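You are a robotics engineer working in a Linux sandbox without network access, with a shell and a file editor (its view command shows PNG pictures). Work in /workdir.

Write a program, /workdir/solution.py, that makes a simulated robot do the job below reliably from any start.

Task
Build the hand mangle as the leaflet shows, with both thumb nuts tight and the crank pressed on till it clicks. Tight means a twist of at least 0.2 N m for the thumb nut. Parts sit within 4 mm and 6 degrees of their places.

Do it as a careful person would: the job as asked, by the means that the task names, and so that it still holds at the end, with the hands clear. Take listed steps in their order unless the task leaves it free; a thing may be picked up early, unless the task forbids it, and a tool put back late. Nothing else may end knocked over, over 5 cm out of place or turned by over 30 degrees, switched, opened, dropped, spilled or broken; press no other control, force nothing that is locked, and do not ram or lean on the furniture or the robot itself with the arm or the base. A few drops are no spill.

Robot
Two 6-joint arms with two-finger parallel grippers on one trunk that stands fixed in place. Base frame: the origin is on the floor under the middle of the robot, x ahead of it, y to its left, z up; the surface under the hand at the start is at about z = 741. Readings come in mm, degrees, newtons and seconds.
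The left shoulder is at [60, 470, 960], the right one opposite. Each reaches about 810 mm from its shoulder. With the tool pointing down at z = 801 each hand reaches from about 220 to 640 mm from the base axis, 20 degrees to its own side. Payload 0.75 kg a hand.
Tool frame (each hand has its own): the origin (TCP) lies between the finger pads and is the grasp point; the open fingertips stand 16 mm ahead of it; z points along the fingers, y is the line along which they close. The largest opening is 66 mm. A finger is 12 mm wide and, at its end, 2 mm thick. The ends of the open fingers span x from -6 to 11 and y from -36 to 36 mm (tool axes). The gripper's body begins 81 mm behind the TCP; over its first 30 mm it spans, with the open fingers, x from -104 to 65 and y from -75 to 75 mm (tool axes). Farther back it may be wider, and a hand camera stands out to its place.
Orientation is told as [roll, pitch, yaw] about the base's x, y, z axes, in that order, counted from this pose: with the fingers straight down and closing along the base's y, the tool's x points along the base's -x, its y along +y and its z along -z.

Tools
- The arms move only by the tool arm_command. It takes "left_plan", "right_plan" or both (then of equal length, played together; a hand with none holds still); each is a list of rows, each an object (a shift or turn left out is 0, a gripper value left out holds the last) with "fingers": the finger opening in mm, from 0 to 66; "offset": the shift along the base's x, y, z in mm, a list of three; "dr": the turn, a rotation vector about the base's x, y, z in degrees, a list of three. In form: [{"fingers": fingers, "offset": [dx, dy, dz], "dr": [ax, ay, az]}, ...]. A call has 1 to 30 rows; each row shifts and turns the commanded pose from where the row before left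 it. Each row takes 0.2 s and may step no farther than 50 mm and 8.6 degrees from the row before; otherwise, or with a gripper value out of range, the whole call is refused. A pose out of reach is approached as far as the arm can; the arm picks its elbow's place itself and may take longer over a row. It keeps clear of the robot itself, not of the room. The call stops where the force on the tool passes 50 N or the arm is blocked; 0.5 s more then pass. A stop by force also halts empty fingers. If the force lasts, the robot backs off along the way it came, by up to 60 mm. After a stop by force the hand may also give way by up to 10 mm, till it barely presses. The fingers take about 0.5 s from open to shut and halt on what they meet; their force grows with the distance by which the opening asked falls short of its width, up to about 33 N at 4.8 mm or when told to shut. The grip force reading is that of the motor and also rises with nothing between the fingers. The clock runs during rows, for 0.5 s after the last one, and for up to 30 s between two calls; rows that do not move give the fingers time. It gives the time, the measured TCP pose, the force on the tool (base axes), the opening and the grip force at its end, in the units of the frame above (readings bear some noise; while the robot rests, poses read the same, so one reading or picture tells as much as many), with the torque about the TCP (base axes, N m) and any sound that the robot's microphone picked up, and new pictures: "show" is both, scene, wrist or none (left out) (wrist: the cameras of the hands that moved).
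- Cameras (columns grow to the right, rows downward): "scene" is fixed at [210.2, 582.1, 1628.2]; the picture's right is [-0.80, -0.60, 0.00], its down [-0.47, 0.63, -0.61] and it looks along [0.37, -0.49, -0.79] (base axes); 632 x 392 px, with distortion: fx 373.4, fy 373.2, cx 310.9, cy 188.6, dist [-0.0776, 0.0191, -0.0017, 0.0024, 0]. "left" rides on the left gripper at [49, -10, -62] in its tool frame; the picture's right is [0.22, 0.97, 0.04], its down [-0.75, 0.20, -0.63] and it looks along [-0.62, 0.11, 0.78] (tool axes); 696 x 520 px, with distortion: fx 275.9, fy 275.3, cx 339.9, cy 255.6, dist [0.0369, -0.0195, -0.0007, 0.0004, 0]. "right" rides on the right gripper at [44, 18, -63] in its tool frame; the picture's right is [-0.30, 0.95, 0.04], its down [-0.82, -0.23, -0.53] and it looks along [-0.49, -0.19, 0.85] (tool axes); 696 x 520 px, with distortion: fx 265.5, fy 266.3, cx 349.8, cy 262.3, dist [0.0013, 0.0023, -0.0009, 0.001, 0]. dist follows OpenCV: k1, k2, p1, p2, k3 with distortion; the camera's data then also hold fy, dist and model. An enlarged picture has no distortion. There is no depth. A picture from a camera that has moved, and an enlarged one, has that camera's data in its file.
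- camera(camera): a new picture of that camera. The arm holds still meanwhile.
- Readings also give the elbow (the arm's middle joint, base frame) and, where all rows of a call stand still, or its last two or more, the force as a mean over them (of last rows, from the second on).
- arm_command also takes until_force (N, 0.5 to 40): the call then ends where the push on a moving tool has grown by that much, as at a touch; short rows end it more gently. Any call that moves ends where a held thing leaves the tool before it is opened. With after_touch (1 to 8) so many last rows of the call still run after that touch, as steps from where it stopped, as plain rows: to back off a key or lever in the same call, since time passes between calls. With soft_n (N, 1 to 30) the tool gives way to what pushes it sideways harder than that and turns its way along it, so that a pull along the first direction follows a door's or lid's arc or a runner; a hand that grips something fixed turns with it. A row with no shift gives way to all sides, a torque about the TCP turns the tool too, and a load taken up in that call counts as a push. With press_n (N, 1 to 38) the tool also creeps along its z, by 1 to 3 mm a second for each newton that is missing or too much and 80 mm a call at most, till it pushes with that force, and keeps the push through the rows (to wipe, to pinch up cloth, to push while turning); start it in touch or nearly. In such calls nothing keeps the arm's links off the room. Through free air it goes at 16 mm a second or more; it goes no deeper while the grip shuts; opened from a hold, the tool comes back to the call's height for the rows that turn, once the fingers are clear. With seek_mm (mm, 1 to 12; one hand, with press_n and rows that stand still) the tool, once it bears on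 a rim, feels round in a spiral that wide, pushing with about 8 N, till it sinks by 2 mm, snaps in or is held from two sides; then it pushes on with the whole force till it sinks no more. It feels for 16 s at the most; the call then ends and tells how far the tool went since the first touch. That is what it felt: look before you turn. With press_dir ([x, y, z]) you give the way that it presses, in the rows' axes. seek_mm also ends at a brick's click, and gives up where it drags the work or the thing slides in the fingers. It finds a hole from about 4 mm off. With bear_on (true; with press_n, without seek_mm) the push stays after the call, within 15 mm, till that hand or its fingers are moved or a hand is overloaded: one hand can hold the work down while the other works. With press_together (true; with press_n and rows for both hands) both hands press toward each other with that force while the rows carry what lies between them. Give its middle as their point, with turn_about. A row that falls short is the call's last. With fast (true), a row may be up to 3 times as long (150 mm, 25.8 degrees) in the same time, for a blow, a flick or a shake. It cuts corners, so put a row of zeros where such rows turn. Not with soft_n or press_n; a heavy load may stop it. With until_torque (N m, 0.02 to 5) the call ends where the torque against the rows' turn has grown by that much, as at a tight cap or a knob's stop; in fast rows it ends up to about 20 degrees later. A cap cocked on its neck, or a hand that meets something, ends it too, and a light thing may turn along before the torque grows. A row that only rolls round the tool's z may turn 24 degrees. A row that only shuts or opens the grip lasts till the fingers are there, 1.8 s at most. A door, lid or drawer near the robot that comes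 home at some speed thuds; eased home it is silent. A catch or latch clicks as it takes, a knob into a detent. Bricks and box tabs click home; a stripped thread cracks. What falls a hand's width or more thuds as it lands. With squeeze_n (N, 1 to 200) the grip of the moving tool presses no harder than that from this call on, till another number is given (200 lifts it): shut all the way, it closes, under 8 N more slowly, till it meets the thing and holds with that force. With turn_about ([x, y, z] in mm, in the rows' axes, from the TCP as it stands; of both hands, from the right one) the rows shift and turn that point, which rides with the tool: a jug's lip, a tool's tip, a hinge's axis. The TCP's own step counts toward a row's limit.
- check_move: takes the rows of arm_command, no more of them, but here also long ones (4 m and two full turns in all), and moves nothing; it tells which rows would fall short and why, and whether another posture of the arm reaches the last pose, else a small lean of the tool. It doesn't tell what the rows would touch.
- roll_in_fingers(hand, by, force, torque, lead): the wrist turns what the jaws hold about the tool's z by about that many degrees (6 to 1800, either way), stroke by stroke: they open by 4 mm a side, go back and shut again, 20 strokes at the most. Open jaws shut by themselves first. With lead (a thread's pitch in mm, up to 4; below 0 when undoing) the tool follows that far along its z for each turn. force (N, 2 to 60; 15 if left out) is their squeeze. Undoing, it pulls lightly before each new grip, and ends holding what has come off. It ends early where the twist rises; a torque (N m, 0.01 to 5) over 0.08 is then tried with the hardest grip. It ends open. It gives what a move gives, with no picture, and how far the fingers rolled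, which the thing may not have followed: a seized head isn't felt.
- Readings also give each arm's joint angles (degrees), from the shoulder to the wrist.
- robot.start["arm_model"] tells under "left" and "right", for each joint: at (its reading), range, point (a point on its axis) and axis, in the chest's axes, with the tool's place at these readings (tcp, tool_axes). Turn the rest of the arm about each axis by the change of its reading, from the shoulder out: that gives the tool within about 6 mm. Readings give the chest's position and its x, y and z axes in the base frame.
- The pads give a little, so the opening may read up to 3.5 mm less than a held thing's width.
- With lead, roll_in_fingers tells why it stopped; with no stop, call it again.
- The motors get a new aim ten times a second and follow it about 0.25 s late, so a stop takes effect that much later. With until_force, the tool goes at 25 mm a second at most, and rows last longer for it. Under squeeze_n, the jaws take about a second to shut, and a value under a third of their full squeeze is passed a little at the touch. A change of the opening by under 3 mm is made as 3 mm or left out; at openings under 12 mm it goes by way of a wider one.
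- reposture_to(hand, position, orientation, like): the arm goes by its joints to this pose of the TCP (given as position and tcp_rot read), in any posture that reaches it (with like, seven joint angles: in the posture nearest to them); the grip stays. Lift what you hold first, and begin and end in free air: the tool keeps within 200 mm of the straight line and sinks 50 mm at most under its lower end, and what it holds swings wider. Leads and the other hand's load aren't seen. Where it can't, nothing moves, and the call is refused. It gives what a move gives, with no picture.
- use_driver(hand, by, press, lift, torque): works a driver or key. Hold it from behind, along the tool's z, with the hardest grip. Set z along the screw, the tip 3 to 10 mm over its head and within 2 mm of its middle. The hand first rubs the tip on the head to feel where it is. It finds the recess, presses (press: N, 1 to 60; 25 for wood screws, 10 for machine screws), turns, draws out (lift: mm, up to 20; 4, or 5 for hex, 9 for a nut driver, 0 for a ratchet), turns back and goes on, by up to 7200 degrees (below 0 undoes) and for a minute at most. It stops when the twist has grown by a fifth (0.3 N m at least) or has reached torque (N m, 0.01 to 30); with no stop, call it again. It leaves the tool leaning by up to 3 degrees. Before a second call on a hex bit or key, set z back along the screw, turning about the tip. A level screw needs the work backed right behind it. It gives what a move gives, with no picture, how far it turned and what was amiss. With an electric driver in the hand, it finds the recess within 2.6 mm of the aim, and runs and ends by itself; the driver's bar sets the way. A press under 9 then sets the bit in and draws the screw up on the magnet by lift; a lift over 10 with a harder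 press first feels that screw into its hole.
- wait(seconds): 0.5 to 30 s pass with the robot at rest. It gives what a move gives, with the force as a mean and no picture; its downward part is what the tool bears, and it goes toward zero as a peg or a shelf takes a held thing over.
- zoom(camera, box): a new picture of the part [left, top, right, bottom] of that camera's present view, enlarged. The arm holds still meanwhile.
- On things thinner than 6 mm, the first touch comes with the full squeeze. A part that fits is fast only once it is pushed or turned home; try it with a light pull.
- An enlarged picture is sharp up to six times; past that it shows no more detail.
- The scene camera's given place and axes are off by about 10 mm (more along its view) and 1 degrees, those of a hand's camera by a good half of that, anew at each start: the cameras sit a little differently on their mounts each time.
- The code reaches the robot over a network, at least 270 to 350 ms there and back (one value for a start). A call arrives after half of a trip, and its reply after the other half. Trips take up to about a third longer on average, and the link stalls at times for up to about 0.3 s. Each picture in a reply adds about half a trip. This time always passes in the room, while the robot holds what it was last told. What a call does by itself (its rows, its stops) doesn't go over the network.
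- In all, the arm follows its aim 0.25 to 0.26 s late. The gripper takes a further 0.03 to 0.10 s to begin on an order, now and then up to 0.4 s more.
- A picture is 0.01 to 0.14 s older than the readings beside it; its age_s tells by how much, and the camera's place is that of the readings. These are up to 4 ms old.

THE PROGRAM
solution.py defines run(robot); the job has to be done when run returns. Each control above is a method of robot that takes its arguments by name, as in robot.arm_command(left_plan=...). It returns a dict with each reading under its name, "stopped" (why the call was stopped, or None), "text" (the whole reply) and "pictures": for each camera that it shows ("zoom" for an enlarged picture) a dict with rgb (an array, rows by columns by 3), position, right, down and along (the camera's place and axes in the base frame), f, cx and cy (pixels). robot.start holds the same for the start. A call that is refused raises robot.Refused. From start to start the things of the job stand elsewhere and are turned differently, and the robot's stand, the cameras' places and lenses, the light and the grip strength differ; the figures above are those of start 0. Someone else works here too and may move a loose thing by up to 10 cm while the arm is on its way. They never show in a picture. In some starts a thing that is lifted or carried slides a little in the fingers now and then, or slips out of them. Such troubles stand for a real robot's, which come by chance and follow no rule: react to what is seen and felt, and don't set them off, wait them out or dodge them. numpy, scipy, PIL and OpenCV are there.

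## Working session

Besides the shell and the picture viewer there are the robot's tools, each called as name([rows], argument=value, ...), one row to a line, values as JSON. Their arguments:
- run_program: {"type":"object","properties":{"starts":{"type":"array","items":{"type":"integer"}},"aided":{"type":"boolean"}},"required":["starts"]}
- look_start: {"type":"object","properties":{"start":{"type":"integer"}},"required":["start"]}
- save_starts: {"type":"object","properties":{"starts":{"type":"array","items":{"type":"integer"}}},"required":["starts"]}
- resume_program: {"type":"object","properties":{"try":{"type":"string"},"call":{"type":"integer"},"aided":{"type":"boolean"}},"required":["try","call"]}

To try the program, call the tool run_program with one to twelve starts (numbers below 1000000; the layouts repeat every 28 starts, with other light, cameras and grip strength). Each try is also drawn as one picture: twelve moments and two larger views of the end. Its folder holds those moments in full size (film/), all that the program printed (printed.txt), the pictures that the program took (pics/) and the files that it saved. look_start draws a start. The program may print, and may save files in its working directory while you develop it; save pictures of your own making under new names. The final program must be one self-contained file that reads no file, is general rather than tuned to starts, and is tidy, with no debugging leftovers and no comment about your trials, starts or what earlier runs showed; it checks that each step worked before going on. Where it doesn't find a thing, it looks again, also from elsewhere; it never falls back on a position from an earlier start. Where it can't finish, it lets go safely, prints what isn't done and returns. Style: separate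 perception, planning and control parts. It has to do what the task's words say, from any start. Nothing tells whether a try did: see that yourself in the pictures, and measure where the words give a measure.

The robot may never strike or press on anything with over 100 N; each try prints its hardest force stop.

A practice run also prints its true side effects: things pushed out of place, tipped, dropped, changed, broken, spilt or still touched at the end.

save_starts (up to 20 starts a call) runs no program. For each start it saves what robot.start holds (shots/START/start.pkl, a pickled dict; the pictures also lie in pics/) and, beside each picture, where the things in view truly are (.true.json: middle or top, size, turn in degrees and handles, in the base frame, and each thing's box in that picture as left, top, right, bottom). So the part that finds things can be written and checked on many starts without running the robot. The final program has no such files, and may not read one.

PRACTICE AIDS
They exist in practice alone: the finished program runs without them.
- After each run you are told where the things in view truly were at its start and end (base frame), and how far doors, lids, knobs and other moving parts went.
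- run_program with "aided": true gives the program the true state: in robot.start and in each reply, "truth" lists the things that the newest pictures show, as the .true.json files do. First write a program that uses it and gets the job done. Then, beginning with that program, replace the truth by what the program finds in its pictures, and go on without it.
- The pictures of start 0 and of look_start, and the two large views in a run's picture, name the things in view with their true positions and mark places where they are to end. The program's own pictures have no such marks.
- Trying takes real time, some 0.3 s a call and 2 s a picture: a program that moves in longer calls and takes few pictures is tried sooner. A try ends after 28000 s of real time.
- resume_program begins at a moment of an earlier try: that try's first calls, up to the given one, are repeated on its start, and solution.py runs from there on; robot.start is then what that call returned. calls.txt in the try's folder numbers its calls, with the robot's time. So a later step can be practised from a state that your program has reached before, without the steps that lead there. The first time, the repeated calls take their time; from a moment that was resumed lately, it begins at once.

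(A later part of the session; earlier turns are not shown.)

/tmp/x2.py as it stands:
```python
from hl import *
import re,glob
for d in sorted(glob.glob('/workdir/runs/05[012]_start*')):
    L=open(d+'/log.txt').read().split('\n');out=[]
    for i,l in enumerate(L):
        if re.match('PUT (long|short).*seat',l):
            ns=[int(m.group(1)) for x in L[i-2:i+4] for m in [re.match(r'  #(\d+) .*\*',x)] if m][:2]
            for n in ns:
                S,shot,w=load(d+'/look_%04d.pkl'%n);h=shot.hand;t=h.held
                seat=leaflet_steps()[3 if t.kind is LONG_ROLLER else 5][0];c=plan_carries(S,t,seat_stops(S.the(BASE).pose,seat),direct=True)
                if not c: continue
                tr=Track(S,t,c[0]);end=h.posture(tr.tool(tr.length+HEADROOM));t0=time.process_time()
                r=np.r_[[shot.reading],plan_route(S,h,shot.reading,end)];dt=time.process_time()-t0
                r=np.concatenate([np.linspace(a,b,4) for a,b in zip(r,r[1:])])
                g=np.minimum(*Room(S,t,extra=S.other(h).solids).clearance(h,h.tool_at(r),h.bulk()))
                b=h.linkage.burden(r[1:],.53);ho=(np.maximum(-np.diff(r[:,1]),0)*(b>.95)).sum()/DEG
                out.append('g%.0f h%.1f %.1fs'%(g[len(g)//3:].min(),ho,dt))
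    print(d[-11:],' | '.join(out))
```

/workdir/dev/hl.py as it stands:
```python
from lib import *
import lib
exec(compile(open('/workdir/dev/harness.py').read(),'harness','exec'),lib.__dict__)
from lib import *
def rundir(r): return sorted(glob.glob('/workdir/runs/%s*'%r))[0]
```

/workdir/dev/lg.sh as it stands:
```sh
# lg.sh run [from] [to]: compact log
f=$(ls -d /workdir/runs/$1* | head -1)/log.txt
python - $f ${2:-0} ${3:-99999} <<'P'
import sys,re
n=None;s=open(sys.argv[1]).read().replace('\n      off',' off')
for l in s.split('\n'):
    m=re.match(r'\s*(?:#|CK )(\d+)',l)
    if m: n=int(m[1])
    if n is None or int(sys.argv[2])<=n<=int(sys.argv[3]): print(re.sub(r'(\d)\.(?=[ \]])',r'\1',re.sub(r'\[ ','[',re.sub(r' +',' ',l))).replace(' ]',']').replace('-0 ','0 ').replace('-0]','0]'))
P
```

run_program(starts=[30,72,32,33,34,35,36,37,38,39,40,41], aided=true)

```text
start 30: the program ran to its end; ended at 1872 s after 963 calls; force stops 0; side effects: none; picture: runs/055_start30/film.png
truly, at the start (base frame, mm): mangle base middle [539.0, -49.0, 789.0], turned -99.0 degrees; drip pan middle [596.0, 171.0, 757.0], turned 175.0 degrees; feed shelf middle [367.0, 31.0, 748.0], turned 154.0 degrees; top bar middle [512.0, 233.0, 754.0], turned 176.0 degrees; long axle roller middle [529.0, 393.0, 769.0], turned 85.0 degrees; short axle roller middle [521.0, 318.0, 769.0], turned 85.0 degrees; square post middle [552.0, -264.0, 844.0], turned 88.0 degrees; beech bearing middle [681.0, -395.0, 757.0], turned -162.0 degrees; red bearing middle [463.0, -319.0, 769.0], turned 58.0 degrees; black bearing middle [469.0, -234.0, 758.0], turned 104.0 degrees; pressure spring middle [360.0, -325.0, 761.0], turned 144.0 degrees; thick washer middle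 [366.0, -383.0, 757.0], turned -93.0 degrees; square post middle [548.0, -315.0, 844.0], turned 79.0 degrees; beech bearing middle [418.0, -577.0, 757.0], turned 28.0 degrees; red bearing middle [328.0, -127.0, 763.0], turned 148.0 degrees; black bearing middle [398.0, -110.0, 752.0], turned -167.0 degrees
truly, at the end (base frame, mm): mangle base middle [414.0, -10.0, 789.0], turned -94.0 degrees; drip pan middle [420.0, -12.0, 763.0], turned 86.0 degrees; feed shelf middle [365.0, -7.0, 832.0], turned 86.0 degrees; top bar middle [447.0, -13.0, 921.0], turned 86.0 degrees; long axle roller middle [418.0, -25.0, 818.0], turned -4.0 degrees; short axle roller middle [420.0, -10.0, 863.0], turned -4.0 degrees; beech bearing middle [442.0, 106.0, 802.0], turned -96.0 degrees; red bearing middle [425.0, -128.0, 841.0], turned -95.0 degrees; black bearing middle [424.0, -128.0, 875.0], turned -96.0 degrees; pressure spring middle [438.0, -129.0, 900.0], turned -94.0 degrees; square post middle [439.0, -129.0, 851.0], turned 175.0 degrees; beech bearing middle [424.0, -128.0, 802.0], turned -94.0 degrees; red bearing middle [442.0, 106.0, 841.0], turned -96.0 degrees; black bearing middle [442.0, 106.0, 875.0], turned -96.0 degrees; thick washer middle [438.0, -130.0, 930.0], turned 111.0 degrees; thumb nut middle [456.0, 104.0, 941.0], turned 139.0 degrees
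T 351 the right camera doesn't show the red bearing in its place pick>reach_for>close_in>look
[]
calls 963 time 1871.4 cpu 201 MB 389

start 72: the program ran to its end; ended at 2211 s after 1189 calls; force stops 0; side effects: none; picture: runs/055_start72/film.png
truly, at the start (base frame, mm): mangle base middle [544.0, -99.0, 793.0], turned -110.0 degrees; drip pan middle [596.0, 104.0, 760.0], turned -29.0 degrees; feed shelf middle [418.0, 111.0, 756.0], turned -114.0 degrees; top bar middle [552.0, 197.0, 757.0], turned 151.0 degrees; long axle roller middle [597.0, 336.0, 772.0], turned 68.0 degrees; short axle roller middle [567.0, 267.0, 772.0], turned 68.0 degrees; square post middle [580.0, -340.0, 848.0], turned 78.0 degrees; beech bearing middle [261.0, -273.0, 761.0], turned 174.0 degrees; red bearing middle [401.0, -323.0, 773.0], turned 31.0 degrees; black bearing middle [376.0, -177.0, 756.0], turned 13.0 degrees; pressure spring middle [398.0, -415.0, 764.0], turned -130.0 degrees; thick washer middle [353.0, -424.0, 760.0], turned -92.0 degrees; square post middle [569.0, -379.0, 848.0], turned 165.0 degrees; beech bearing middle [480.0, -364.0, 767.0], turned 165.0 degrees; red bearing middle [413.0, -97.0, 767.0], turned 17.0 degrees; black bearing middle [330.0, -41.0, 756.0], turned -83.0 degrees
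truly, at the end (base frame, mm): mangle base middle [387.0, -28.0, 793.0], turned -108.0 degrees; drip pan middle [394.0, -29.0, 766.0], turned 72.0 degrees; feed shelf middle [340.0, -12.0, 836.0], turned -108.0 degrees; top bar middle [420.0, -38.0, 925.0], turned -108.0 degrees; long axle roller middle [389.0, -41.0, 822.0], turned 162.0 degrees; short axle roller middle [394.0, -28.0, 866.0], turned -18.0 degrees; beech bearing middle [443.0, 78.0, 806.0], turned -110.0 degrees; red bearing middle [369.0, -145.0, 845.0], turned -108.0 degrees; black bearing middle [370.0, -145.0, 878.0], turned -106.0 degrees; beech bearing middle [369.0, -145.0, 806.0], turned -108.0 degrees; red bearing middle [443.0, 78.0, 845.0], turned -111.0 degrees; black bearing middle [443.0, 78.0, 878.0], turned -111.0 degrees; pressure spring middle [455.0, 73.0, 904.0], turned -127.0 degrees; thumb nut middle [456.0, 73.0, 944.0], turned 140.0 degrees; thumb nut middle [383.0, -149.0, 944.0], turned -84.0 degrees; mangle crank middle [338.0, -200.0, 795.0], turned -18.0 degrees
T 92 the right camera doesn't show the feed shelf in its place make_room>lay_out>pick>reach_for>close_in>look
T 229 the drip pan doesn't sit in its place put>check_seat
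T 272 the square post sticks pick
T 430 stopped in row 5 (left hand): the held thing left the tool; the commanded pose is now the  pick>glide>push
T 615 the short axle roller doesn't go into its place put
T 1099 the fingers are held up on their way round the crank pick>reach_for>close_in
[]
calls 1189 time 2211.0 cpu 245 MB 382

start 32: the program ran to its end; ended at 2051 s after 1013 calls; force stops 0; side effects: none; picture: runs/055_start32/film.png
truly, at the start (base frame, mm): mangle base middle [513.0, -31.0, 789.0], turned -100.0 degrees; drip pan middle [558.0, 194.0, 757.0], turned 167.0 degrees; feed shelf middle [391.0, 196.0, 754.0], turned -179.0 degrees; top bar middle [479.0, 263.0, 754.0], turned -175.0 degrees; long axle roller middle [486.0, 332.0, 769.0], turned 90.0 degrees; short axle roller middle [488.0, 407.0, 769.0], turned 90.0 degrees; square post middle [594.0, -249.0, 844.0], turned 98.0 degrees; beech bearing middle [497.0, -558.0, 757.0], turned -102.0 degrees; red bearing middle [519.0, -327.0, 769.0], turned 76.0 degrees; black bearing middle [404.0, -518.0, 752.0], turned 32.0 degrees; pressure spring middle [349.0, -321.0, 761.0], turned 35.0 degrees; thick washer middle [386.0, -373.0, 757.0], turned -95.0 degrees; square post middle [593.0, -314.0, 844.0], turned 89.0 degrees; beech bearing middle [763.0, -412.0, 757.0], turned 56.0 degrees; red bearing middle [327.0, -128.0, 763.0], turned -130.0 degrees; black bearing middle [278.0, -241.0, 752.0], turned 169.0 degrees
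truly, at the end (base frame, mm): mangle base middle [420.0, -10.0, 789.0], turned -96.0 degrees; drip pan middle [425.0, -10.0, 763.0], turned 83.0 degrees; feed shelf middle [370.0, -5.0, 832.0], turned 84.0 degrees; top bar middle [453.0, -12.0, 921.0], turned 83.0 degrees; long axle roller middle [424.0, -23.0, 818.0], turned -6.0 degrees; short axle roller middle [425.0, -8.0, 863.0], turned -6.0 degrees; beech bearing middle [426.0, -128.0, 802.0], turned -96.0 degrees; red bearing middle [426.0, -128.0, 841.0], turned -97.0 degrees; black bearing middle [426.0, -127.0, 875.0], turned -97.0 degrees; thick washer middle [467.0, 104.0, 930.0], turned 6.0 degrees; beech bearing middle [452.0, 106.0, 802.0], turned -100.0 degrees; red bearing middle [452.0, 106.0, 841.0], turned -100.0 degrees; black bearing middle [452.0, 106.0, 875.0], turned -100.0 degrees; pressure spring middle [440.0, -129.0, 900.0], turned 58.0 degrees; thumb nut middle [466.0, 103.0, 941.0], turned 94.0 degrees; thumb nut middle [440.0, -129.0, 941.0], turned -65.0 degrees
[]
calls 1013 time 2050.8 cpu 205 MB 408

start 33: the program ran to its end; ended at 2400 s after 1232 calls; force stops 0; side effects: none; picture: runs/055_start33/film.png
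truly, at the start (base frame, mm): mangle base middle [520.0, 31.0, 791.0], turned -92.0 degrees; drip pan middle [609.0, 250.0, 759.0], turned -9.0 degrees; feed shelf middle [404.0, 223.0, 756.0], turned -94.0 degrees; top bar middle [527.0, 331.0, 756.0], turned -176.0 degrees; long axle roller middle [535.0, 467.0, 771.0], turned 88.0 degrees; short axle roller middle [530.0, 392.0, 771.0], turned 88.0 degrees; square post middle [571.0, -211.0, 846.0], turned 154.0 degrees; beech bearing middle [308.0, -236.0, 765.0], turned -156.0 degrees; red bearing middle [491.0, -267.0, 771.0], turned 62.0 degrees; black bearing middle [394.0, -4.0, 754.0], turned -29.0 degrees; pressure spring middle [426.0, -311.0, 763.0], turned 126.0 degrees; thick washer middle [367.0, -299.0, 759.0], turned 82.0 degrees; square post middle [552.0, -267.0, 846.0], turned 16.0 degrees; beech bearing middle [267.0, -310.0, 764.0], turned -95.0 degrees; red bearing middle [547.0, -429.0, 769.0], turned -47.0 degrees; black bearing middle [306.0, -391.0, 760.0], turned 155.0 degrees
truly, at the end (base frame, mm): mangle base middle [444.0, 49.0, 791.0], turned -96.0 degrees; drip pan middle [449.0, 47.0, 765.0], turned -97.0 degrees; feed shelf middle [394.0, 54.0, 834.0], turned 83.0 degrees; top bar middle [477.0, 45.0, 923.0], turned 83.0 degrees; long axle roller middle [447.0, 34.0, 820.0], turned -7.0 degrees; short axle roller middle [449.0, 48.0, 865.0], turned 174.0 degrees; beech bearing middle [476.0, 164.0, 804.0], turned -97.0 degrees; red bearing middle [477.0, 163.0, 843.0], turned -98.0 degrees; black bearing middle [477.0, 163.0, 877.0], turned -97.0 degrees; pressure spring middle [490.0, 161.0, 902.0], turned -51.0 degrees; thick washer middle [464.0, -70.0, 932.0],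 turned -109.0 degrees; square post middle [463.0, -71.0, 853.0], turned 83.0 degrees; beech bearing middle [449.0, -69.0, 804.0], turned -97.0 degrees; red bearing middle [449.0, -69.0, 843.0], turned -97.0 degrees; black bearing middle [449.0, -69.0, 877.0], turned -97.0 degrees; pressure spring middle [463.0, -71.0, 902.0], turned 134.0 degrees
T 100 stopped in row 5 (left hand): the held thing left the tool; the commanded pose is now the  pick>glide>push
T 690 no hand gets a useful hold of the washer 
T 691 no hand gets a useful hold of the washer 
T 1072 the right camera doesn't show the crank in its place pick>reach_for>close_in>look
[]
calls 1232 time 2400.1 cpu 383 MB 379

start 34: the program ran to its end; ended at 2614 s after 1290 calls; force stops 1, the hardest at 50 N; side effects: none; picture: runs/055_start34/film.png
truly, at the start (base frame, mm): mangle base middle [513.0, 15.0, 789.0], turned -99.0 degrees; drip pan middle [554.0, 240.0, 757.0], turned -178.0 degrees; feed shelf middle [311.0, 158.0, 752.0], turned -75.0 degrees; top bar middle [469.0, 317.0, 754.0], turned 180.0 degrees; long axle roller middle [461.0, 451.0, 769.0], turned 92.0 degrees; short axle roller middle [462.0, 376.0, 769.0], turned 92.0 degrees; square post middle [622.0, -194.0, 844.0], turned -168.0 degrees; beech bearing middle [476.0, -498.0, 757.0], turned 80.0 degrees; red bearing middle [541.0, -279.0, 769.0], turned -112.0 degrees; black bearing middle [432.0, -273.0, 758.0], turned -80.0 degrees; pressure spring middle [483.0, -319.0, 761.0], turned -160.0 degrees; thick washer middle [424.0, -334.0, 757.0], turned -87.0 degrees; square post middle [626.0, -259.0, 844.0], turned -6.0 degrees; beech bearing middle [607.0, -481.0, 757.0], turned -68.0 degrees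; red bearing middle [595.0, -356.0, 769.0], turned 45.0 degrees; black bearing middle [330.0, -186.0, 758.0], turned -138.0 degrees
truly, at the end (base frame, mm): mangle base middle [433.0, 0.0, 789.0], turned -102.0 degrees; drip pan middle [439.0, -1.0, 763.0], turned 78.0 degrees; feed shelf middle [384.0, 11.0, 832.0], turned 78.0 degrees; top bar middle [467.0, -4.0, 921.0], turned 79.0 degrees; long axle roller middle [436.0, -12.0, 819.0], turned -11.0 degrees; short axle roller middle [438.0, 0.0, 863.0], turned 169.0 degrees; beech bearing middle [429.0, -117.0, 802.0], turned -101.0 degrees; red bearing middle [474.0, 113.0, 841.0], turned -102.0 degrees; square post middle [444.0, -119.0, 881.0], turned -11.0 degrees; beech bearing middle [475.0, 112.0, 802.0], turned -103.0 degrees; black bearing middle [474.0, 113.0, 875.0], turned -101.0 degrees; thick washer middle [444.0, -118.0, 961.0], turned 147.0 degrees; thumb nut middle [488.0, 111.0, 941.0], turned -75.0 degrees; thumb nut middle [445.0, -117.0, 971.0], turned 107.0 degrees; mangle crank middle [404.0, -176.0, 792.0], turned 169.0 degrees; roller board middle [465.0, 338.0, 746.0], turned -88.0 degrees
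T 109 the fingers are held up on their way round the square post pick>reach_for>close_in
T 208 stopped in row 4 (left hand): the held thing left the tool; the commanded pose is now the  pick>glide>push
T 940 stopped in row 6 (right hand): the force on the tool passed its limit at 50 N (the reading tighten>screw_down>park>travel
T 979 the right camera doesn't show the thumb nut in its place tighten>screw_down>look
T 1032 the right camera doesn't show the thumb nut in its place tighten>screw_down>look
T 1086 the right camera doesn't show the thumb nut in its place tighten>screw_down>look
[]
calls 1290 time 2614.1 cpu 297 MB 345

start 35: the program ran to its end; ended at 951 s after 480 calls; force stops 0; side effects: none; picture: runs/055_start35/film.png
truly, at the start (base frame, mm): mangle base middle [533.0, 42.0, 796.0], turned -103.0 degrees; drip pan middle [611.0, 295.0, 764.0], turned 173.0 degrees; feed shelf middle [390.0, 194.0, 755.0], turned 21.0 degrees; top bar middle [542.0, 371.0, 761.0], turned -1.0 degrees; long axle roller middle [539.0, 434.0, 776.0], turned -94.0 degrees; short axle roller middle [546.0, 508.0, 776.0], turned -94.0 degrees; square post middle [592.0, -183.0, 851.0], turned 4.0 degrees; beech bearing middle [340.0, -40.0, 764.0], turned -43.0 degrees; red bearing middle [530.0, -216.0, 776.0], turned -92.0 degrees; black bearing middle [635.0, -79.0, 759.0], turned -24.0 degrees; pressure spring middle [470.0, -278.0, 768.0], turned -21.0 degrees; thick washer middle [402.0, -288.0, 764.0], turned -90.0 degrees; square post middle [614.0, -249.0, 851.0], turned 1.0 degrees; beech bearing middle [768.0, -255.0, 764.0], turned 90.0 degrees; red bearing middle [335.0, -333.0, 776.0], turned 94.0 degrees; black bearing middle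 [399.0, -459.0, 759.0], turned 111.0 degrees
truly, at the end (base frame, mm): mangle base middle [454.0, 69.0, 796.0], turned -107.0 degrees; drip pan middle [460.0, 67.0, 770.0], turned 73.0 degrees; feed shelf middle [334.0, 171.0, 755.0], turned -89.0 degrees; top bar middle [542.0, 371.0, 761.0], turned -1.0 degrees; long axle roller middle [539.0, 434.0, 776.0], turned -94.0 degrees; short axle roller middle [546.0, 508.0, 776.0], turned -94.0 degrees; square post middle [520.0, 171.0, 857.0], turned -17.0 degrees; beech bearing middle [507.0, 175.0, 809.0], turned -107.0 degrees; red bearing middle [530.0, -216.0, 776.0], turned -92.0 degrees; black bearing middle [635.0, -79.0, 759.0], turned -24.0 degrees; pressure spring middle [470.0, -278.0, 768.0], turned -21.0 degrees; thick washer middle [402.0, -288.0, 764.0], turned -90.0 degrees; square post middle [451.0, -53.0, 857.0], turned -17.0 degrees; beech bearing middle [768.0, -255.0, 764.0], turned 90.0 degrees; red bearing middle [335.0, -333.0, 776.0], turned 94.0 degrees; black bearing middle [399.0, -459.0, 759.0], turned 111.0 degrees
T 273 no hand can bring the beech bearing to its place clear_way
T 310 no hand can bring the beech bearing to its place clear_way
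T 344 no hand can bring the beech bearing to its place clear_way
T 378 no hand can bring the beech bearing to its place clear_way
T 412 no hand can bring the beech bearing to its place clear_way
T 446 no hand can bring the beech bearing to its place clear_way
T 480 no hand can bring the beech bearing to its place clear_way
["a beech bearing isn't in its place", "a long axle roller isn't in its place", "a red bearing isn't in its place"]
calls 480 time 950.7 cpu 137 MB 326

start 36: the program ran to its end; ended at 2016 s after 1059 calls; force stops 0; side effects: none; picture: runs/055_start36/film.png
truly, at the start (base frame, mm): mangle base middle [482.0, -149.0, 779.0], turned -108.0 degrees; drip pan middle [589.0, 72.0, 747.0], turned 170.0 degrees; feed shelf middle [396.0, 74.0, 744.0], turned -45.0 degrees; top bar middle [517.0, 152.0, 744.0], turned 173.0 degrees; long axle roller middle [557.0, 296.0, 759.0], turned 80.0 degrees; short axle roller middle [543.0, 222.0, 759.0], turned 80.0 degrees; square post middle [552.0, -390.0, 834.0], turned 70.0 degrees; beech bearing middle [455.0, -344.0, 753.0], turned 96.0 degrees; red bearing middle [434.0, -420.0, 759.0], turned -112.0 degrees; black bearing middle [214.0, -464.0, 748.0], turned 158.0 degrees; pressure spring middle [348.0, -483.0, 751.0], turned -5.0 degrees; thick washer middle [314.0, -442.0, 747.0], turned -116.0 degrees; square post middle [529.0, -451.0, 834.0], turned 70.0 degrees; beech bearing middle [522.0, -612.0, 751.0], turned 132.0 degrees; red bearing middle [606.0, -148.0, 753.0], turned -36.0 degrees; black bearing middle [322.0, -609.0, 742.0], turned 159.0 degrees
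truly, at the end (base frame, mm): mangle base middle [374.0, -94.0, 779.0], turned -97.0 degrees; drip pan middle [380.0, -94.0, 753.0], turned 83.0 degrees; feed shelf middle [324.0, -88.0, 822.0], turned 83.0 degrees; top bar middle [406.0, -99.0, 911.0], turned 82.0 degrees; long axle roller middle [376.0, -108.0, 808.0], turned 172.0 degrees; short axle roller middle [379.0, -93.0, 853.0], turned -7.0 degrees; beech bearing middle [407.0, 20.0, 792.0], turned -100.0 degrees; red bearing middle [377.0, -213.0, 831.0], turned -99.0 degrees; black bearing middle [408.0, 20.0, 865.0], turned -100.0 degrees; pressure spring middle [391.0, -216.0, 890.0], turned -171.0 degrees; square post middle [391.0, -215.0, 841.0], turned 173.0 degrees; beech bearing middle [377.0, -213.0, 792.0], turned -97.0 degrees; red bearing middle [408.0, 20.0, 831.0], turned -100.0 degrees; black bearing middle [378.0, -212.0, 865.0], turned -101.0 degrees; pressure spring middle [421.0, 18.0, 890.0], turned -90.0 degrees; thumb nut middle [391.0, -215.0, 931.0], turned 143.0 degrees
T 76 stopped in row 4 (left hand): the held thing left the tool; the commanded pose is now the  make_room>lay_out>pick>glide>push
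[]
calls 1059 time 2015.8 cpu 230 MB 415

start 37: the program ran to its end; ended at 2304 s after 1133 calls; force stops 0; side effects: none; picture: runs/055_start37/film.png
truly, at the start (base frame, mm): mangle base middle [511.0, -66.0, 792.0], turned -94.0 degrees; drip pan middle [612.0, 182.0, 760.0], turned -175.0 degrees; feed shelf middle [368.0, 79.0, 751.0], turned -179.0 degrees; top bar middle [531.0, 244.0, 757.0], turned -174.0 degrees; long axle roller middle [507.0, 388.0, 772.0], turned 95.0 degrees; short axle roller middle [512.0, 313.0, 772.0], turned 95.0 degrees; square post middle [539.0, -281.0, 847.0], turned 170.0 degrees; beech bearing middle [403.0, -571.0, 760.0], turned 114.0 degrees; red bearing middle [456.0, -369.0, 772.0], turned 88.0 degrees; black bearing middle [537.0, -525.0, 759.0], turned 64.0 degrees; pressure spring middle [377.0, -418.0, 764.0], turned 20.0 degrees; thick washer middle [332.0, -408.0, 760.0], turned 62.0 degrees; square post middle [538.0, -346.0, 847.0], turned 89.0 degrees; beech bearing middle [531.0, -406.0, 766.0], turned -155.0 degrees; red bearing middle [366.0, -345.0, 772.0], turned -34.0 degrees; black bearing middle [286.0, -258.0, 761.0], turned 47.0 degrees
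truly, at the end (base frame, mm): mangle base middle [395.0, -37.0, 792.0], turned -90.0 degrees; drip pan middle [399.0, -36.0, 766.0], turned 90.0 degrees; feed shelf middle [345.0, -36.0, 835.0], turned 90.0 degrees; top bar middle [428.0, -37.0, 924.0], turned 90.0 degrees; long axle roller middle [400.0, -49.0, 821.0], turned 1.0 degrees; short axle roller middle [401.0, -37.0, 866.0], turned 0.0 degrees; square post middle [428.0, 81.0, 854.0], turned -90.0 degrees; beech bearing middle [415.0, -153.0, 805.0], turned -90.0 degrees; red bearing middle [415.0, -153.0, 844.0], turned -90.0 degrees; pressure spring middle [428.0, 81.0, 903.0], turned -19.0 degrees; thick washer middle [428.0, 81.0, 933.0], turned -88.0 degrees; beech bearing middle [413.0, 81.0, 805.0], turned -90.0 degrees; red bearing middle [413.0, 81.0, 844.0], turned -91.0 degrees; black bearing middle [413.0, 81.0, 878.0], turned -91.0 degrees; thick washer middle [428.0, -154.0, 933.0], turned -168.0 degrees; thumb nut middle [428.0, 81.0, 944.0], turned -115.0 degrees
T 205 stopped in row 4 (left hand): the held thing left the tool; the commanded pose is now the  put>bring_over>travel
T 471 stopped in row 5 (left hand): the held thing left the tool; the commanded pose is now the  pick>glide>push
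T 966 stopped in row 4 (right hand): the held thing left the tool; the commanded pose is now the pick>glide>push
[]
calls 1133 time 2303.5 cpu 430 MB 456

start 38: the program ran to its end; ended at 1910 s after 998 calls; force stops 0; side effects: none; picture: runs/055_start38/film.png
truly, at the start (base frame, mm): mangle base middle [487.0, -2.0, 790.0], turned -90.0 degrees; drip pan middle [532.0, 215.0, 758.0], turned -169.0 degrees; feed shelf middle [353.0, 151.0, 754.0], turned 92.0 degrees; top bar middle [444.0, 283.0, 755.0], turned 10.0 degrees; long axle roller middle [432.0, 423.0, 770.0], turned 94.0 degrees; short axle roller middle [435.0, 348.0, 770.0], turned 94.0 degrees; square post middle [614.0, -211.0, 845.0], turned -91.0 degrees; beech bearing middle [522.0, -262.0, 764.0], turned 180.0 degrees; red bearing middle [429.0, -268.0, 770.0], turned 87.0 degrees; black bearing middle [512.0, -519.0, 753.0], turned -106.0 degrees; pressure spring middle [468.0, -328.0, 762.0], turned 63.0 degrees; thick washer middle [420.0, -357.0, 758.0], turned -82.0 degrees; square post middle [619.0, -276.0, 845.0], turned 97.0 degrees; beech bearing middle [390.0, -520.0, 758.0], turned 129.0 degrees; red bearing middle [612.0, -132.0, 764.0], turned -169.0 degrees; black bearing middle [362.0, -133.0, 753.0], turned -139.0 degrees
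truly, at the end (base frame, mm): mangle base middle [419.0, 5.0, 790.0], turned -90.0 degrees; drip pan middle [426.0, 4.0, 764.0], turned 90.0 degrees; feed shelf middle [369.0, 5.0, 833.0], turned -90.0 degrees; top bar middle [452.0, 6.0, 922.0], turned -90.0 degrees; long axle roller middle [424.0, -8.0, 819.0], turned 180.0 degrees; short axle roller middle [425.0, 5.0, 864.0], turned 0.0 degrees; beech bearing middle [438.0, 123.0, 803.0], turned -93.0 degrees; red bearing middle [439.0, -112.0, 842.0], turned -90.0 degrees; black bearing middle [439.0, -112.0, 876.0], turned -90.0 degrees; pressure spring middle [452.0, 123.0, 901.0], turned 53.0 degrees; beech bearing middle [438.0, -112.0, 803.0], turned -90.0 degrees; red bearing middle [439.0, 123.0, 842.0], turned -93.0 degrees; black bearing middle [439.0, 123.0, 876.0], turned -92.0 degrees; pressure spring middle [453.0, -112.0, 901.0], turned 121.0 degrees; thumb nut middle [452.0, 123.0, 942.0], turned 13.0 degrees; thumb nut middle [452.0, -112.0, 942.0], turned 3.0 degrees
T 205 the square post doesn't go into its place put
[]
calls 998 time 1909.7 cpu 211 MB 364

start 39: the program ran to its end; ended at 2552 s after 1204 calls; force stops 1, the hardest at 56 N; side effects: mangle crank is still touched; picture: runs/055_start39/film.png
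truly, at the start (base frame, mm): mangle base middle [584.0, -58.0, 789.0], turned -107.0 degrees; drip pan middle [630.0, 167.0, 756.0], turned 176.0 degrees; feed shelf middle [385.0, 25.0, 748.0], turned 59.0 degrees; top bar middle [542.0, 234.0, 753.0], turned 180.0 degrees; long axle roller middle [560.0, 388.0, 768.0], turned 86.0 degrees; short axle roller middle [553.0, 313.0, 768.0], turned 86.0 degrees; square post middle [614.0, -265.0, 844.0], turned 5.0 degrees; beech bearing middle [521.0, -276.0, 763.0], turned 94.0 degrees; red bearing middle [349.0, -387.0, 769.0], turned -172.0 degrees; black bearing middle [528.0, -602.0, 752.0], turned -75.0 degrees; pressure spring middle [485.0, -379.0, 760.0], turned -63.0 degrees; thick washer middle [417.0, -406.0, 756.0], turned -77.0 degrees; square post middle [591.0, -333.0, 844.0], turned -87.0 degrees; beech bearing middle [527.0, -333.0, 763.0], turned -91.0 degrees; red bearing middle [460.0, -237.0, 768.0], turned -174.0 degrees; black bearing middle [754.0, -448.0, 752.0], turned -119.0 degrees
truly, at the end (base frame, mm): mangle base middle [508.0, -44.0, 789.0], turned -99.0 degrees; drip pan middle [514.0, -43.0, 762.0], turned -99.0 degrees; feed shelf middle [488.0, 480.0, 748.0], turned 0.0 degrees; top bar middle [541.0, -49.0, 921.0], turned 81.0 degrees; long axle roller middle [512.0, -56.0, 818.0], turned 171.0 degrees; short axle roller middle [514.0, -45.0, 863.0], turned -9.0 degrees; square post middle [559.0, 67.0, 851.0], turned 81.0 degrees; beech bearing middle [546.0, 70.0, 802.0], turned -99.0 degrees; red bearing middle [508.0, -162.0, 841.0], turned -99.0 degrees; black bearing middle [509.0, -162.0, 874.0], turned -99.0 degrees; pressure spring middle [522.0, -164.0,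 900.0], turned 69.0 degrees; thick washer middle [559.0, 67.0, 930.0], turned -21.0 degrees; square post middle [522.0, -164.0, 851.0], turned -99.0 degrees; beech bearing middle [508.0, -161.0, 802.0], turned -99.0 degrees; red bearing middle [546.0, 70.0, 841.0], turned -99.0 degrees; black bearing middle [546.0, 69.0, 874.0], turned -100.0 degrees
T 88 stopped in row 19 (left hand): the held thing left the tool; the commanded pose is now the make_room>slide_base>push_together
T 152 the left arm finds no free route make_room>slide_base>reach_for>travel>plan_route
T 152 the left arm finds no free route make_room>slide_base>reach_for>travel>plan_route
T 152 the left arm finds no free route make_room>slide_base>reach_for>travel>plan_route
T 152 the left arm finds no free route make_room>slide_base>reach_for>travel>plan_route
T 152 the left arm finds no free route make_room>slide_base>reach_for>travel>plan_route
T 176 the right camera doesn't show the drip pan in its place pick>reach_for>close_in>look
T 571 stopped in row 4 (left hand): the force on the tool passed its limit at 56 N (the readings put>bring_over>travel
T 1112 the crank isn't to be seen 
T 1204 the crank has moved in the fingers put>press_on>lower>watch
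SystemError('enough') [('harness', 3403), ('script', 3413), ('build', 3236), ('attempt', 3227), ('print', 3377)] if Spy.one.troubles>=Spy.most: raise SystemError('enough')
["a crank isn't in its place", "a feed shelf isn't in its place"]
calls 1204 time 2551.8 cpu 333 MB 379

start 40: the program ran to its end; ended at 1946 s after 1000 calls; force stops 0; side effects: none; picture: runs/055_start40/film.png
truly, at the start (base frame, mm): mangle base middle [553.0, -11.0, 792.0], turned -82.0 degrees; drip pan middle [582.0, 216.0, 760.0], turned -177.0 degrees; feed shelf middle [355.0, 161.0, 757.0], turned 88.0 degrees; top bar middle [505.0, 267.0, 757.0], turned -173.0 degrees; long axle roller middle [487.0, 427.0, 772.0], turned 93.0 degrees; short axle roller middle [488.0, 352.0, 772.0], turned 93.0 degrees; square post middle [621.0, -215.0, 847.0], turned -167.0 degrees; beech bearing middle [379.0, -454.0, 766.0], turned 161.0 degrees; red bearing middle [570.0, -288.0, 772.0], turned 104.0 degrees; black bearing middle [556.0, -225.0, 761.0], turned 72.0 degrees; pressure spring middle [519.0, -363.0, 764.0], turned 103.0 degrees; thick washer middle [445.0, -381.0, 760.0], turned 102.0 degrees; square post middle [633.0, -279.0, 847.0], turned -88.0 degrees; beech bearing middle [388.0, -249.0, 766.0], turned 24.0 degrees; red bearing middle [426.0, 6.0, 766.0], turned 179.0 degrees; black bearing middle [355.0, -12.0, 755.0], turned 132.0 degrees
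truly, at the end (base frame, mm): mangle base middle [436.0, 8.0, 792.0], turned -86.0 degrees; drip pan middle [440.0, 10.0, 766.0], turned 94.0 degrees; feed shelf middle [387.0, 4.0, 835.0], turned 94.0 degrees; top bar middle [469.0, 10.0, 924.0], turned 94.0 degrees; long axle roller middle [443.0, -4.0, 821.0], turned 5.0 degrees; short axle roller middle [442.0, 9.0, 866.0], turned 5.0 degrees; beech bearing middle [465.0, -108.0, 805.0], turned -85.0 degrees; black bearing middle [465.0, -107.0, 878.0], turned -87.0 degrees; thick washer middle [460.0, 128.0, 933.0], turned 159.0 degrees; beech bearing middle [446.0, 126.0, 805.0], turned -88.0 degrees; red bearing middle [446.0, 126.0, 844.0], turned -89.0 degrees; black bearing middle [447.0, 127.0, 878.0], turned -88.0 degrees; thumb nut middle [478.0, -107.0, 944.0], turned -33.0 degrees; thumb nut middle [461.0, 127.0, 944.0], turned 94.0 degrees; mangle crank middle [458.0, -170.0, 795.0], turned 5.0 degrees
T 373 the right camera doesn't show the red bearing in its place pick>reach_for>close_in>look
[]
calls 1000 time 1945.4 cpu 208 MB 393

start 41: the program ran to its end; ended at 2015 s after 999 calls; force stops 0; side effects: none; picture: runs/055_start41/film.png
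truly, at the start (base frame, mm): mangle base middle [557.0, 55.0, 792.0], turned -96.0 degrees; drip pan middle [656.0, 246.0, 760.0], turned 168.0 degrees; feed shelf middle [402.0, 117.0, 751.0], turned -47.0 degrees; top bar middle [594.0, 326.0, 757.0], turned 167.0 degrees; long axle roller middle [610.0, 399.0, 772.0], turned 77.0 degrees; short axle roller middle [628.0, 472.0, 772.0], turned 77.0 degrees; square post middle [595.0, -184.0, 847.0], turned -22.0 degrees; beech bearing middle [710.0, -370.0, 760.0], turned -56.0 degrees; red bearing middle [510.0, -208.0, 772.0], turned -166.0 degrees; black bearing middle [261.0, -339.0, 761.0], turned 113.0 degrees; pressure spring middle [405.0, -262.0, 764.0], turned 120.0 degrees; thick washer middle [365.0, -263.0, 760.0], turned 75.0 degrees; square post middle [572.0, -276.0, 847.0], turned 151.0 degrees; beech bearing middle [428.0, -142.0, 766.0], turned -82.0 degrees; red bearing middle [342.0, 8.0, 766.0], turned 27.0 degrees; black bearing middle [493.0, -305.0, 761.0], turned 40.0 degrees
truly, at the end (base frame, mm): mangle base middle [472.0, 59.0, 792.0], turned -97.0 degrees; drip pan middle [479.0, 58.0, 766.0], turned -97.0 degrees; feed shelf middle [423.0, 65.0, 835.0], turned 83.0 degrees; top bar middle [505.0, 56.0, 924.0], turned 83.0 degrees; long axle roller middle [476.0, 46.0, 821.0], turned 173.0 degrees; short axle roller middle [478.0, 60.0, 866.0], turned -7.0 degrees; beech bearing middle [477.0, -59.0, 805.0], turned -97.0 degrees; red bearing middle [478.0, -59.0, 844.0], turned -97.0 degrees; black bearing middle [478.0, -59.0, 878.0], turned -97.0 degrees; beech bearing middle [505.0, 174.0, 805.0], turned -100.0 degrees; red bearing middle [506.0, 174.0, 844.0], turned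 -100.0 degrees; black bearing middle [506.0, 174.0, 878.0], turned -100.0 degrees; pressure spring middle [520.0, 172.0, 903.0], turned 156.0 degrees; thumb nut middle [519.0, 172.0, 944.0], turned -88.0 degrees; thumb nut middle [491.0, -61.0, 944.0], turned 115.0 degrees; mangle crank middle [458.0, -120.0, 794.0], turned -7.0 degrees
[]
calls 999 time 2014.4 cpu 207 MB 343
```

```bash
cd /workdir; ls; ls runs | tail -20; wc -l src/*.py; cat dev/f.sh; cat dev/x2.py; cat dev/mk.py
```

```text
dev
leaf.png
mont.py
pics
runs
shots
solution.py
src
src_bak_041954
src_bak_1422
src_bak_2259
src_bak_c1603
start0
053_start42
053_start44
054_start28
054_start29
054_start30
054_start31
054_start70
054_start72
055_start30
055_start32
055_start33
055_start34
055_start35
055_start36
055_start37
055_start38
055_start39
055_start40
055_start41
055_start72
   266 src/a_geom.py
   149 src/b1_robot.py
   304 src/b2_parts.py
   260 src/c_vision.py
   118 src/d_estimate.py
   179 src/e2_hand.py
   347 src/e3_scene.py
   108 src/e_detect.py
   166 src/f1_plan.py
   310 src/f2_plan.py
    99 src/f3_route.py
    89 src/g1_servo.py
   140 src/g2_arm.py
   413 src/h1_skills.py
    69 src/h2_fasten.py
   218 src/i_job.py
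  3235 total
# f.sh run from to [from to ...]
r=$1; shift; while [ $# -gt 0 ]; do bash /workdir/dev/lg.sh $r $1 $2 | cut -c1-${W:-130} | grep -vE "^ #[0-9]+ [LR][0-9]+ z[0-9]+ F-?[0-9]+ *$|^CK|^TROU" | sed -E "s/'stopped': 'stopped in //; s/; the commanded.*//; s/ e\([-0-9,]*\)| e\?//"; shift 2; echo; done
Spy.most=10
def script(job):
    job.build();job.stand_clear()
"mk.py script.py [checkpoint]: builds a practice solution.py"
import sys,glob
src='\n\n'.join(open(f).read() for f in sorted(glob.glob('/workdir/src/*.py')))
ck=glob.glob('/workdir/runs/%s*/ck_%04d.pkl'%(sys.argv[2],int(sys.argv[3])))[0] if len(sys.argv)>2 else None
s=src+'\n'+open('/workdir/dev/harness.py').read()+'\n'+open(sys.argv[1]).read()+'\ndef run(robot): harness(robot,script,%r)\n'%ck
compile(s,'s','exec');open('/workdir/solution.py','w').write(s)
```

```bash
cd /workdir; cat src/i_job.py
```

```text
# =============================================================================
# The job
# =============================================================================

VIEWS = {'right': [(290, -490, 1070, -140, 5, 130), (450, -560, 1100, -180, 0, 90), (350, -100, 1070, -30, 35, 170),
                   (390, -140, 1060, -10, 30, -20), (440, 0, 1040, 100, 40, 150), (560, -170, 1100, 60, 30, 140),
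                   (520, -230, 1040, 110, 50, -160), (400, -270, 1050, 60, 50, -170), (340, -340, 1080, -80, 10, -170)],
         'left': [(500, 480, 1060, 110, 5, -150), (500, 140, 1040, 30, 40, 140), (380, 120, 1030, 60, 25, 170),
                  (350, 0, 1030, -30, 40, 0), (390, 130, 1050, -100, 45, -120), (480, 190, 1080, -90, 50, 170),
                  (290, 430, 1100, -80, 50, -110)]}


class Job:
    def __init__(self, robot):
        self.scene, self.steps, self.arms = Scene(robot.start), leaflet_steps(), {}
        for hand in self.scene.hands.values():
            self.arms[hand] = Arm(robot, self.scene, hand, self.arms.values())
        self.lost = True

    def arm_for(self, hand):
        """This hand's arm, with the other one out of its way."""
        for arm in self.arms.values():
            if arm.hand is not hand:
                arm.park()
        return self.arms[hand]

    def tour(self, hand):
        """Pictures of the whole table from a hand's camera."""
        arm, pictures = self.arm_for(hand), []
        arm.park()
        arm.fingers(WIDEST)
        for view in VIEWS[hand.name]:
            arm.travel(leaning(*view))
            pictures.append(arm.robot.camera(camera=hand.name)['pictures'][hand.name])
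        arm.park()
        return pictures

    def close_ups(self, things):
        """Pictures of some things from nearby and from several sides."""
        for hand, arm in self.arms.items():
            for thing in () if hand.held else things:
                for view in plan_views(self.scene, hand, thing, 160 + 0.8 * thing.kind.shape.radius, 3):
                    self.arm_for(hand).travel(view)
                    yield arm.snap()

    def survey(self):
        """Finds the base, the parts and the table; later on, finds again what has moved, and takes a closer look at that."""
        scene, first, shots = self.scene, len(self.scene.things) < 2, []
        for hand in reversed(self.arms):
            if not hand.held:
                pictures = self.tour(hand)
                if first:
                    hand.align_camera(pictures)
                shots += [Shot(hand, data) for data in pictures]
        if first:
            scene.explore(shots)
        doubtful = [] if first else scene.recheck(shots)
        shots += self.close_ups(doubtful + [scene.the(board) for board in BOARDS if scene.missing()])
        scene.find_anew(shots, [thing for thing in doubtful if thing.loose or not scene.stays(shots, thing)])
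        for thing in scene.things:
            thing.missed = False
        self.lost = False

    def carry(self, thing, *demands):
        """Takes a part and puts it down again, as the first carry of its plan says; returns False if there is no plan."""
        for _ in range(7):
            carries = plan_carries(self.scene, thing, *demands)
            if not carries:
                break
            arm = self.arm_for(carries[0].hand)
            try:
                if not thing.holder:
                    pick(arm, thing, carries[0])
                elif carries[0].stop.giver:
                    hand_over(arm, self.arms[carries[1].hand], thing, *carries[:2])
                else:
                    put(arm, thing, carries[0])
                    return True
            except Trouble:
                thing.failed_grips.append(carries[0].grip)
                raise
        if carries or thing.holder:
            raise Trouble(f'no hand gets a useful hold of the {thing.kind.name}')
        return False

    def pairs(self):
        """The empty seats in their order, each with the part that is to go there, or None."""
        pairs = []
        for step in self.steps:
            seats = [seat for seat in step if not self.scene.part_in(seat)]
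            parts = [thing for thing in self.scene.things if thing.kind is step[0].kind and thing.loose]
            pairs += zip(seats, sorted(parts, key=lambda thing: (not thing.holder, -thing.middle[1])) + [None, None])
        return pairs

    def lay_out(self, site, blocking=(), lanes=()):
        """Moves the blocking parts out of some lanes, and those that the mangle would wall in if it were built on this site."""
        scene, pairs = self.scene, [pair for pair in self.pairs() if pair[1]]
        for seat, thing in pairs:
            before = itertools.takewhile(lambda other: other is not seat, itertools.chain(*self.steps))
            built = BASE.shape.placed(site) + [solid for other in before for solid in other.kind.shape.placed(site @ other.place)]
            bare = Room(scene, *(other for other in scene.things if other.kind not in FIXTURES), extra=built)
            later = Access(scene, thing, bare).cost
            if thing in blocking or (later > 4 and later > Access(scene, thing, Room(scene, thing)).cost + 3):
                self.carry(thing, seat_stops(site, seat), [*built, *lanes], bare)

    def make_room(self):
        """Slides the base into good reach."""
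        base = self.scene.the(BASE)
        site, blocking = plan_base_shift(self.scene)
        if not np.allclose(site, base.pose, atol=5):
            self.lay_out(site, blocking, [base_lane(base.pose, site)])
            slide_base(list(self.arms.values()), self.scene, site)

    def clear_way(self, thing):
        """Moves the parts that keep the hands from a thing."""
        scene = self.scene
        access = Access(scene, thing, Room(scene, *scene.lying()))
        blocking = [other for other in scene.lying() if other is not thing and access.barred_by(other.solids)]
        if not blocking:
            raise Lost(f'no hand can bring the {thing.kind.name} to its place')
        self.lay_out(scene.the(BASE).pose, blocking, [Solid(np.r_[access.balls[:, :3], corners(thing.middle - 50, thing.middle + 50)])])

    def draw_near(self, thing):
        """Drags a part into better reach if it could at best be taken far askew."""
        if Access(self.scene, thing, Room(self.scene, *self.scene.lying())).cost > 13:
            hand, hold, way = plan_drag(self.scene, thing)
            if hand:
                drag(self.arm_for(hand), thing, hold, way)

    def fill(self, seat):
        """Brings a part into a seat unless there is one, and returns it."""
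        for number in range(7):
            if self.scene.part_in(seat):
                return self.scene.part_in(seat)
            thing = dict(self.pairs())[seat]
            if thing is None:
                raise Lost(f"the {seat.kind.name} isn't to be seen")
            if not (number or thing.holder):
                self.draw_near(thing)
            if not self.carry(thing, seat_stops(self.scene.the(BASE).pose, seat)):
                self.clear_way(thing)
        raise Trouble(f"the {seat.kind.name} doesn't get nearer to its place")

    def tighten(self, seat):
        nut = self.fill(seat)
        hand, stroke = plan_stroke(self.scene, nut)
        screw_down(self.arm_for(hand), nut, stroke)

    def hang(self, seat):
        crank = self.fill(seat)
        for near_enough in (3.5, 3.5, 3.5, 5, 10, 10, 10):
            if abs(swing_of(crank)) < near_enough * DEG:
                return
            carry, angle = plan_swing(self.scene, crank)
            swing(self.arm_for(carry.hand), crank, carry, angle)
        raise Trouble("the crank doesn't hang down")

    def free_hands(self, wholly):
        """Lets go of all but a carried part, and of that too if asked or if it isn't seen in the fingers."""
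        for hand, arm in self.arms.items():
            if hand.emptied:
                self.scene.drop(hand)
            if arm.shut and not hand.held:
                let_go(arm, min(hand.opening + 14, WIDEST))
        for hand, arm in self.arms.items():
            if hand.held and (wholly or self.scene.observe(arm.snap(), hand.held)):
                self.lost = True
                lay_aside(self.arm_for(hand))

    def attempt(self, action, *arguments, tries=7):
        """Does something, and after a trouble puts things right and tries again; returns whether it has worked."""
        for number in range(tries):
            try:
                self.free_hands(wholly=number % 2 == 0)
                if self.lost or any(thing.missed for thing in self.scene.things):
                    self.survey()
                action(*arguments)
                return True
            except (Trouble, np.linalg.LinAlgError) as trouble:
                print('Trouble:', trouble)
                self.lost |= isinstance(trouble, Lost)
        return False

    def build(self):
        """Goes through the leaflet's steps, as far as they can be done."""
        self.attempt(self.make_room, tries=6)
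        for step in self.steps:
            self.attempt(lambda: self.lay_out(self.scene.the(BASE).pose), tries=2)
            if not all(self.attempt(self.fill, seat) for seat in step):
                return
            for seat in step:
                if seat.kind in (NUT, CRANK):
                    self.attempt(self.tighten if seat.kind is NUT else self.hang, seat, tries=4)

    def stand_clear(self):
        for action in (lambda: self.free_hands(wholly=True), *(arm.park for arm in self.arms.values())):
            try:
                action()
            except Trouble as trouble:
                print('Trouble:', trouble)

    def undone(self):
        for seat in itertools.chain(*self.steps):
            part = self.scene.part_in(seat)
            if not part or (part.kind not in (POST, CRANK) and part.misfit > 2):
                yield f"a {seat.kind.name} isn't in its place"
            elif part.kind is NUT and not part.fast:
                yield "a thumb nut isn't tight"


def run(robot):
    job = Job(robot)
    try:
        job.build()
    finally:
        job.stand_clear()
        undone = list(job.undone())
        print('Not done: ' + '; '.join(undone) if undone else 'The mangle is built.')
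```

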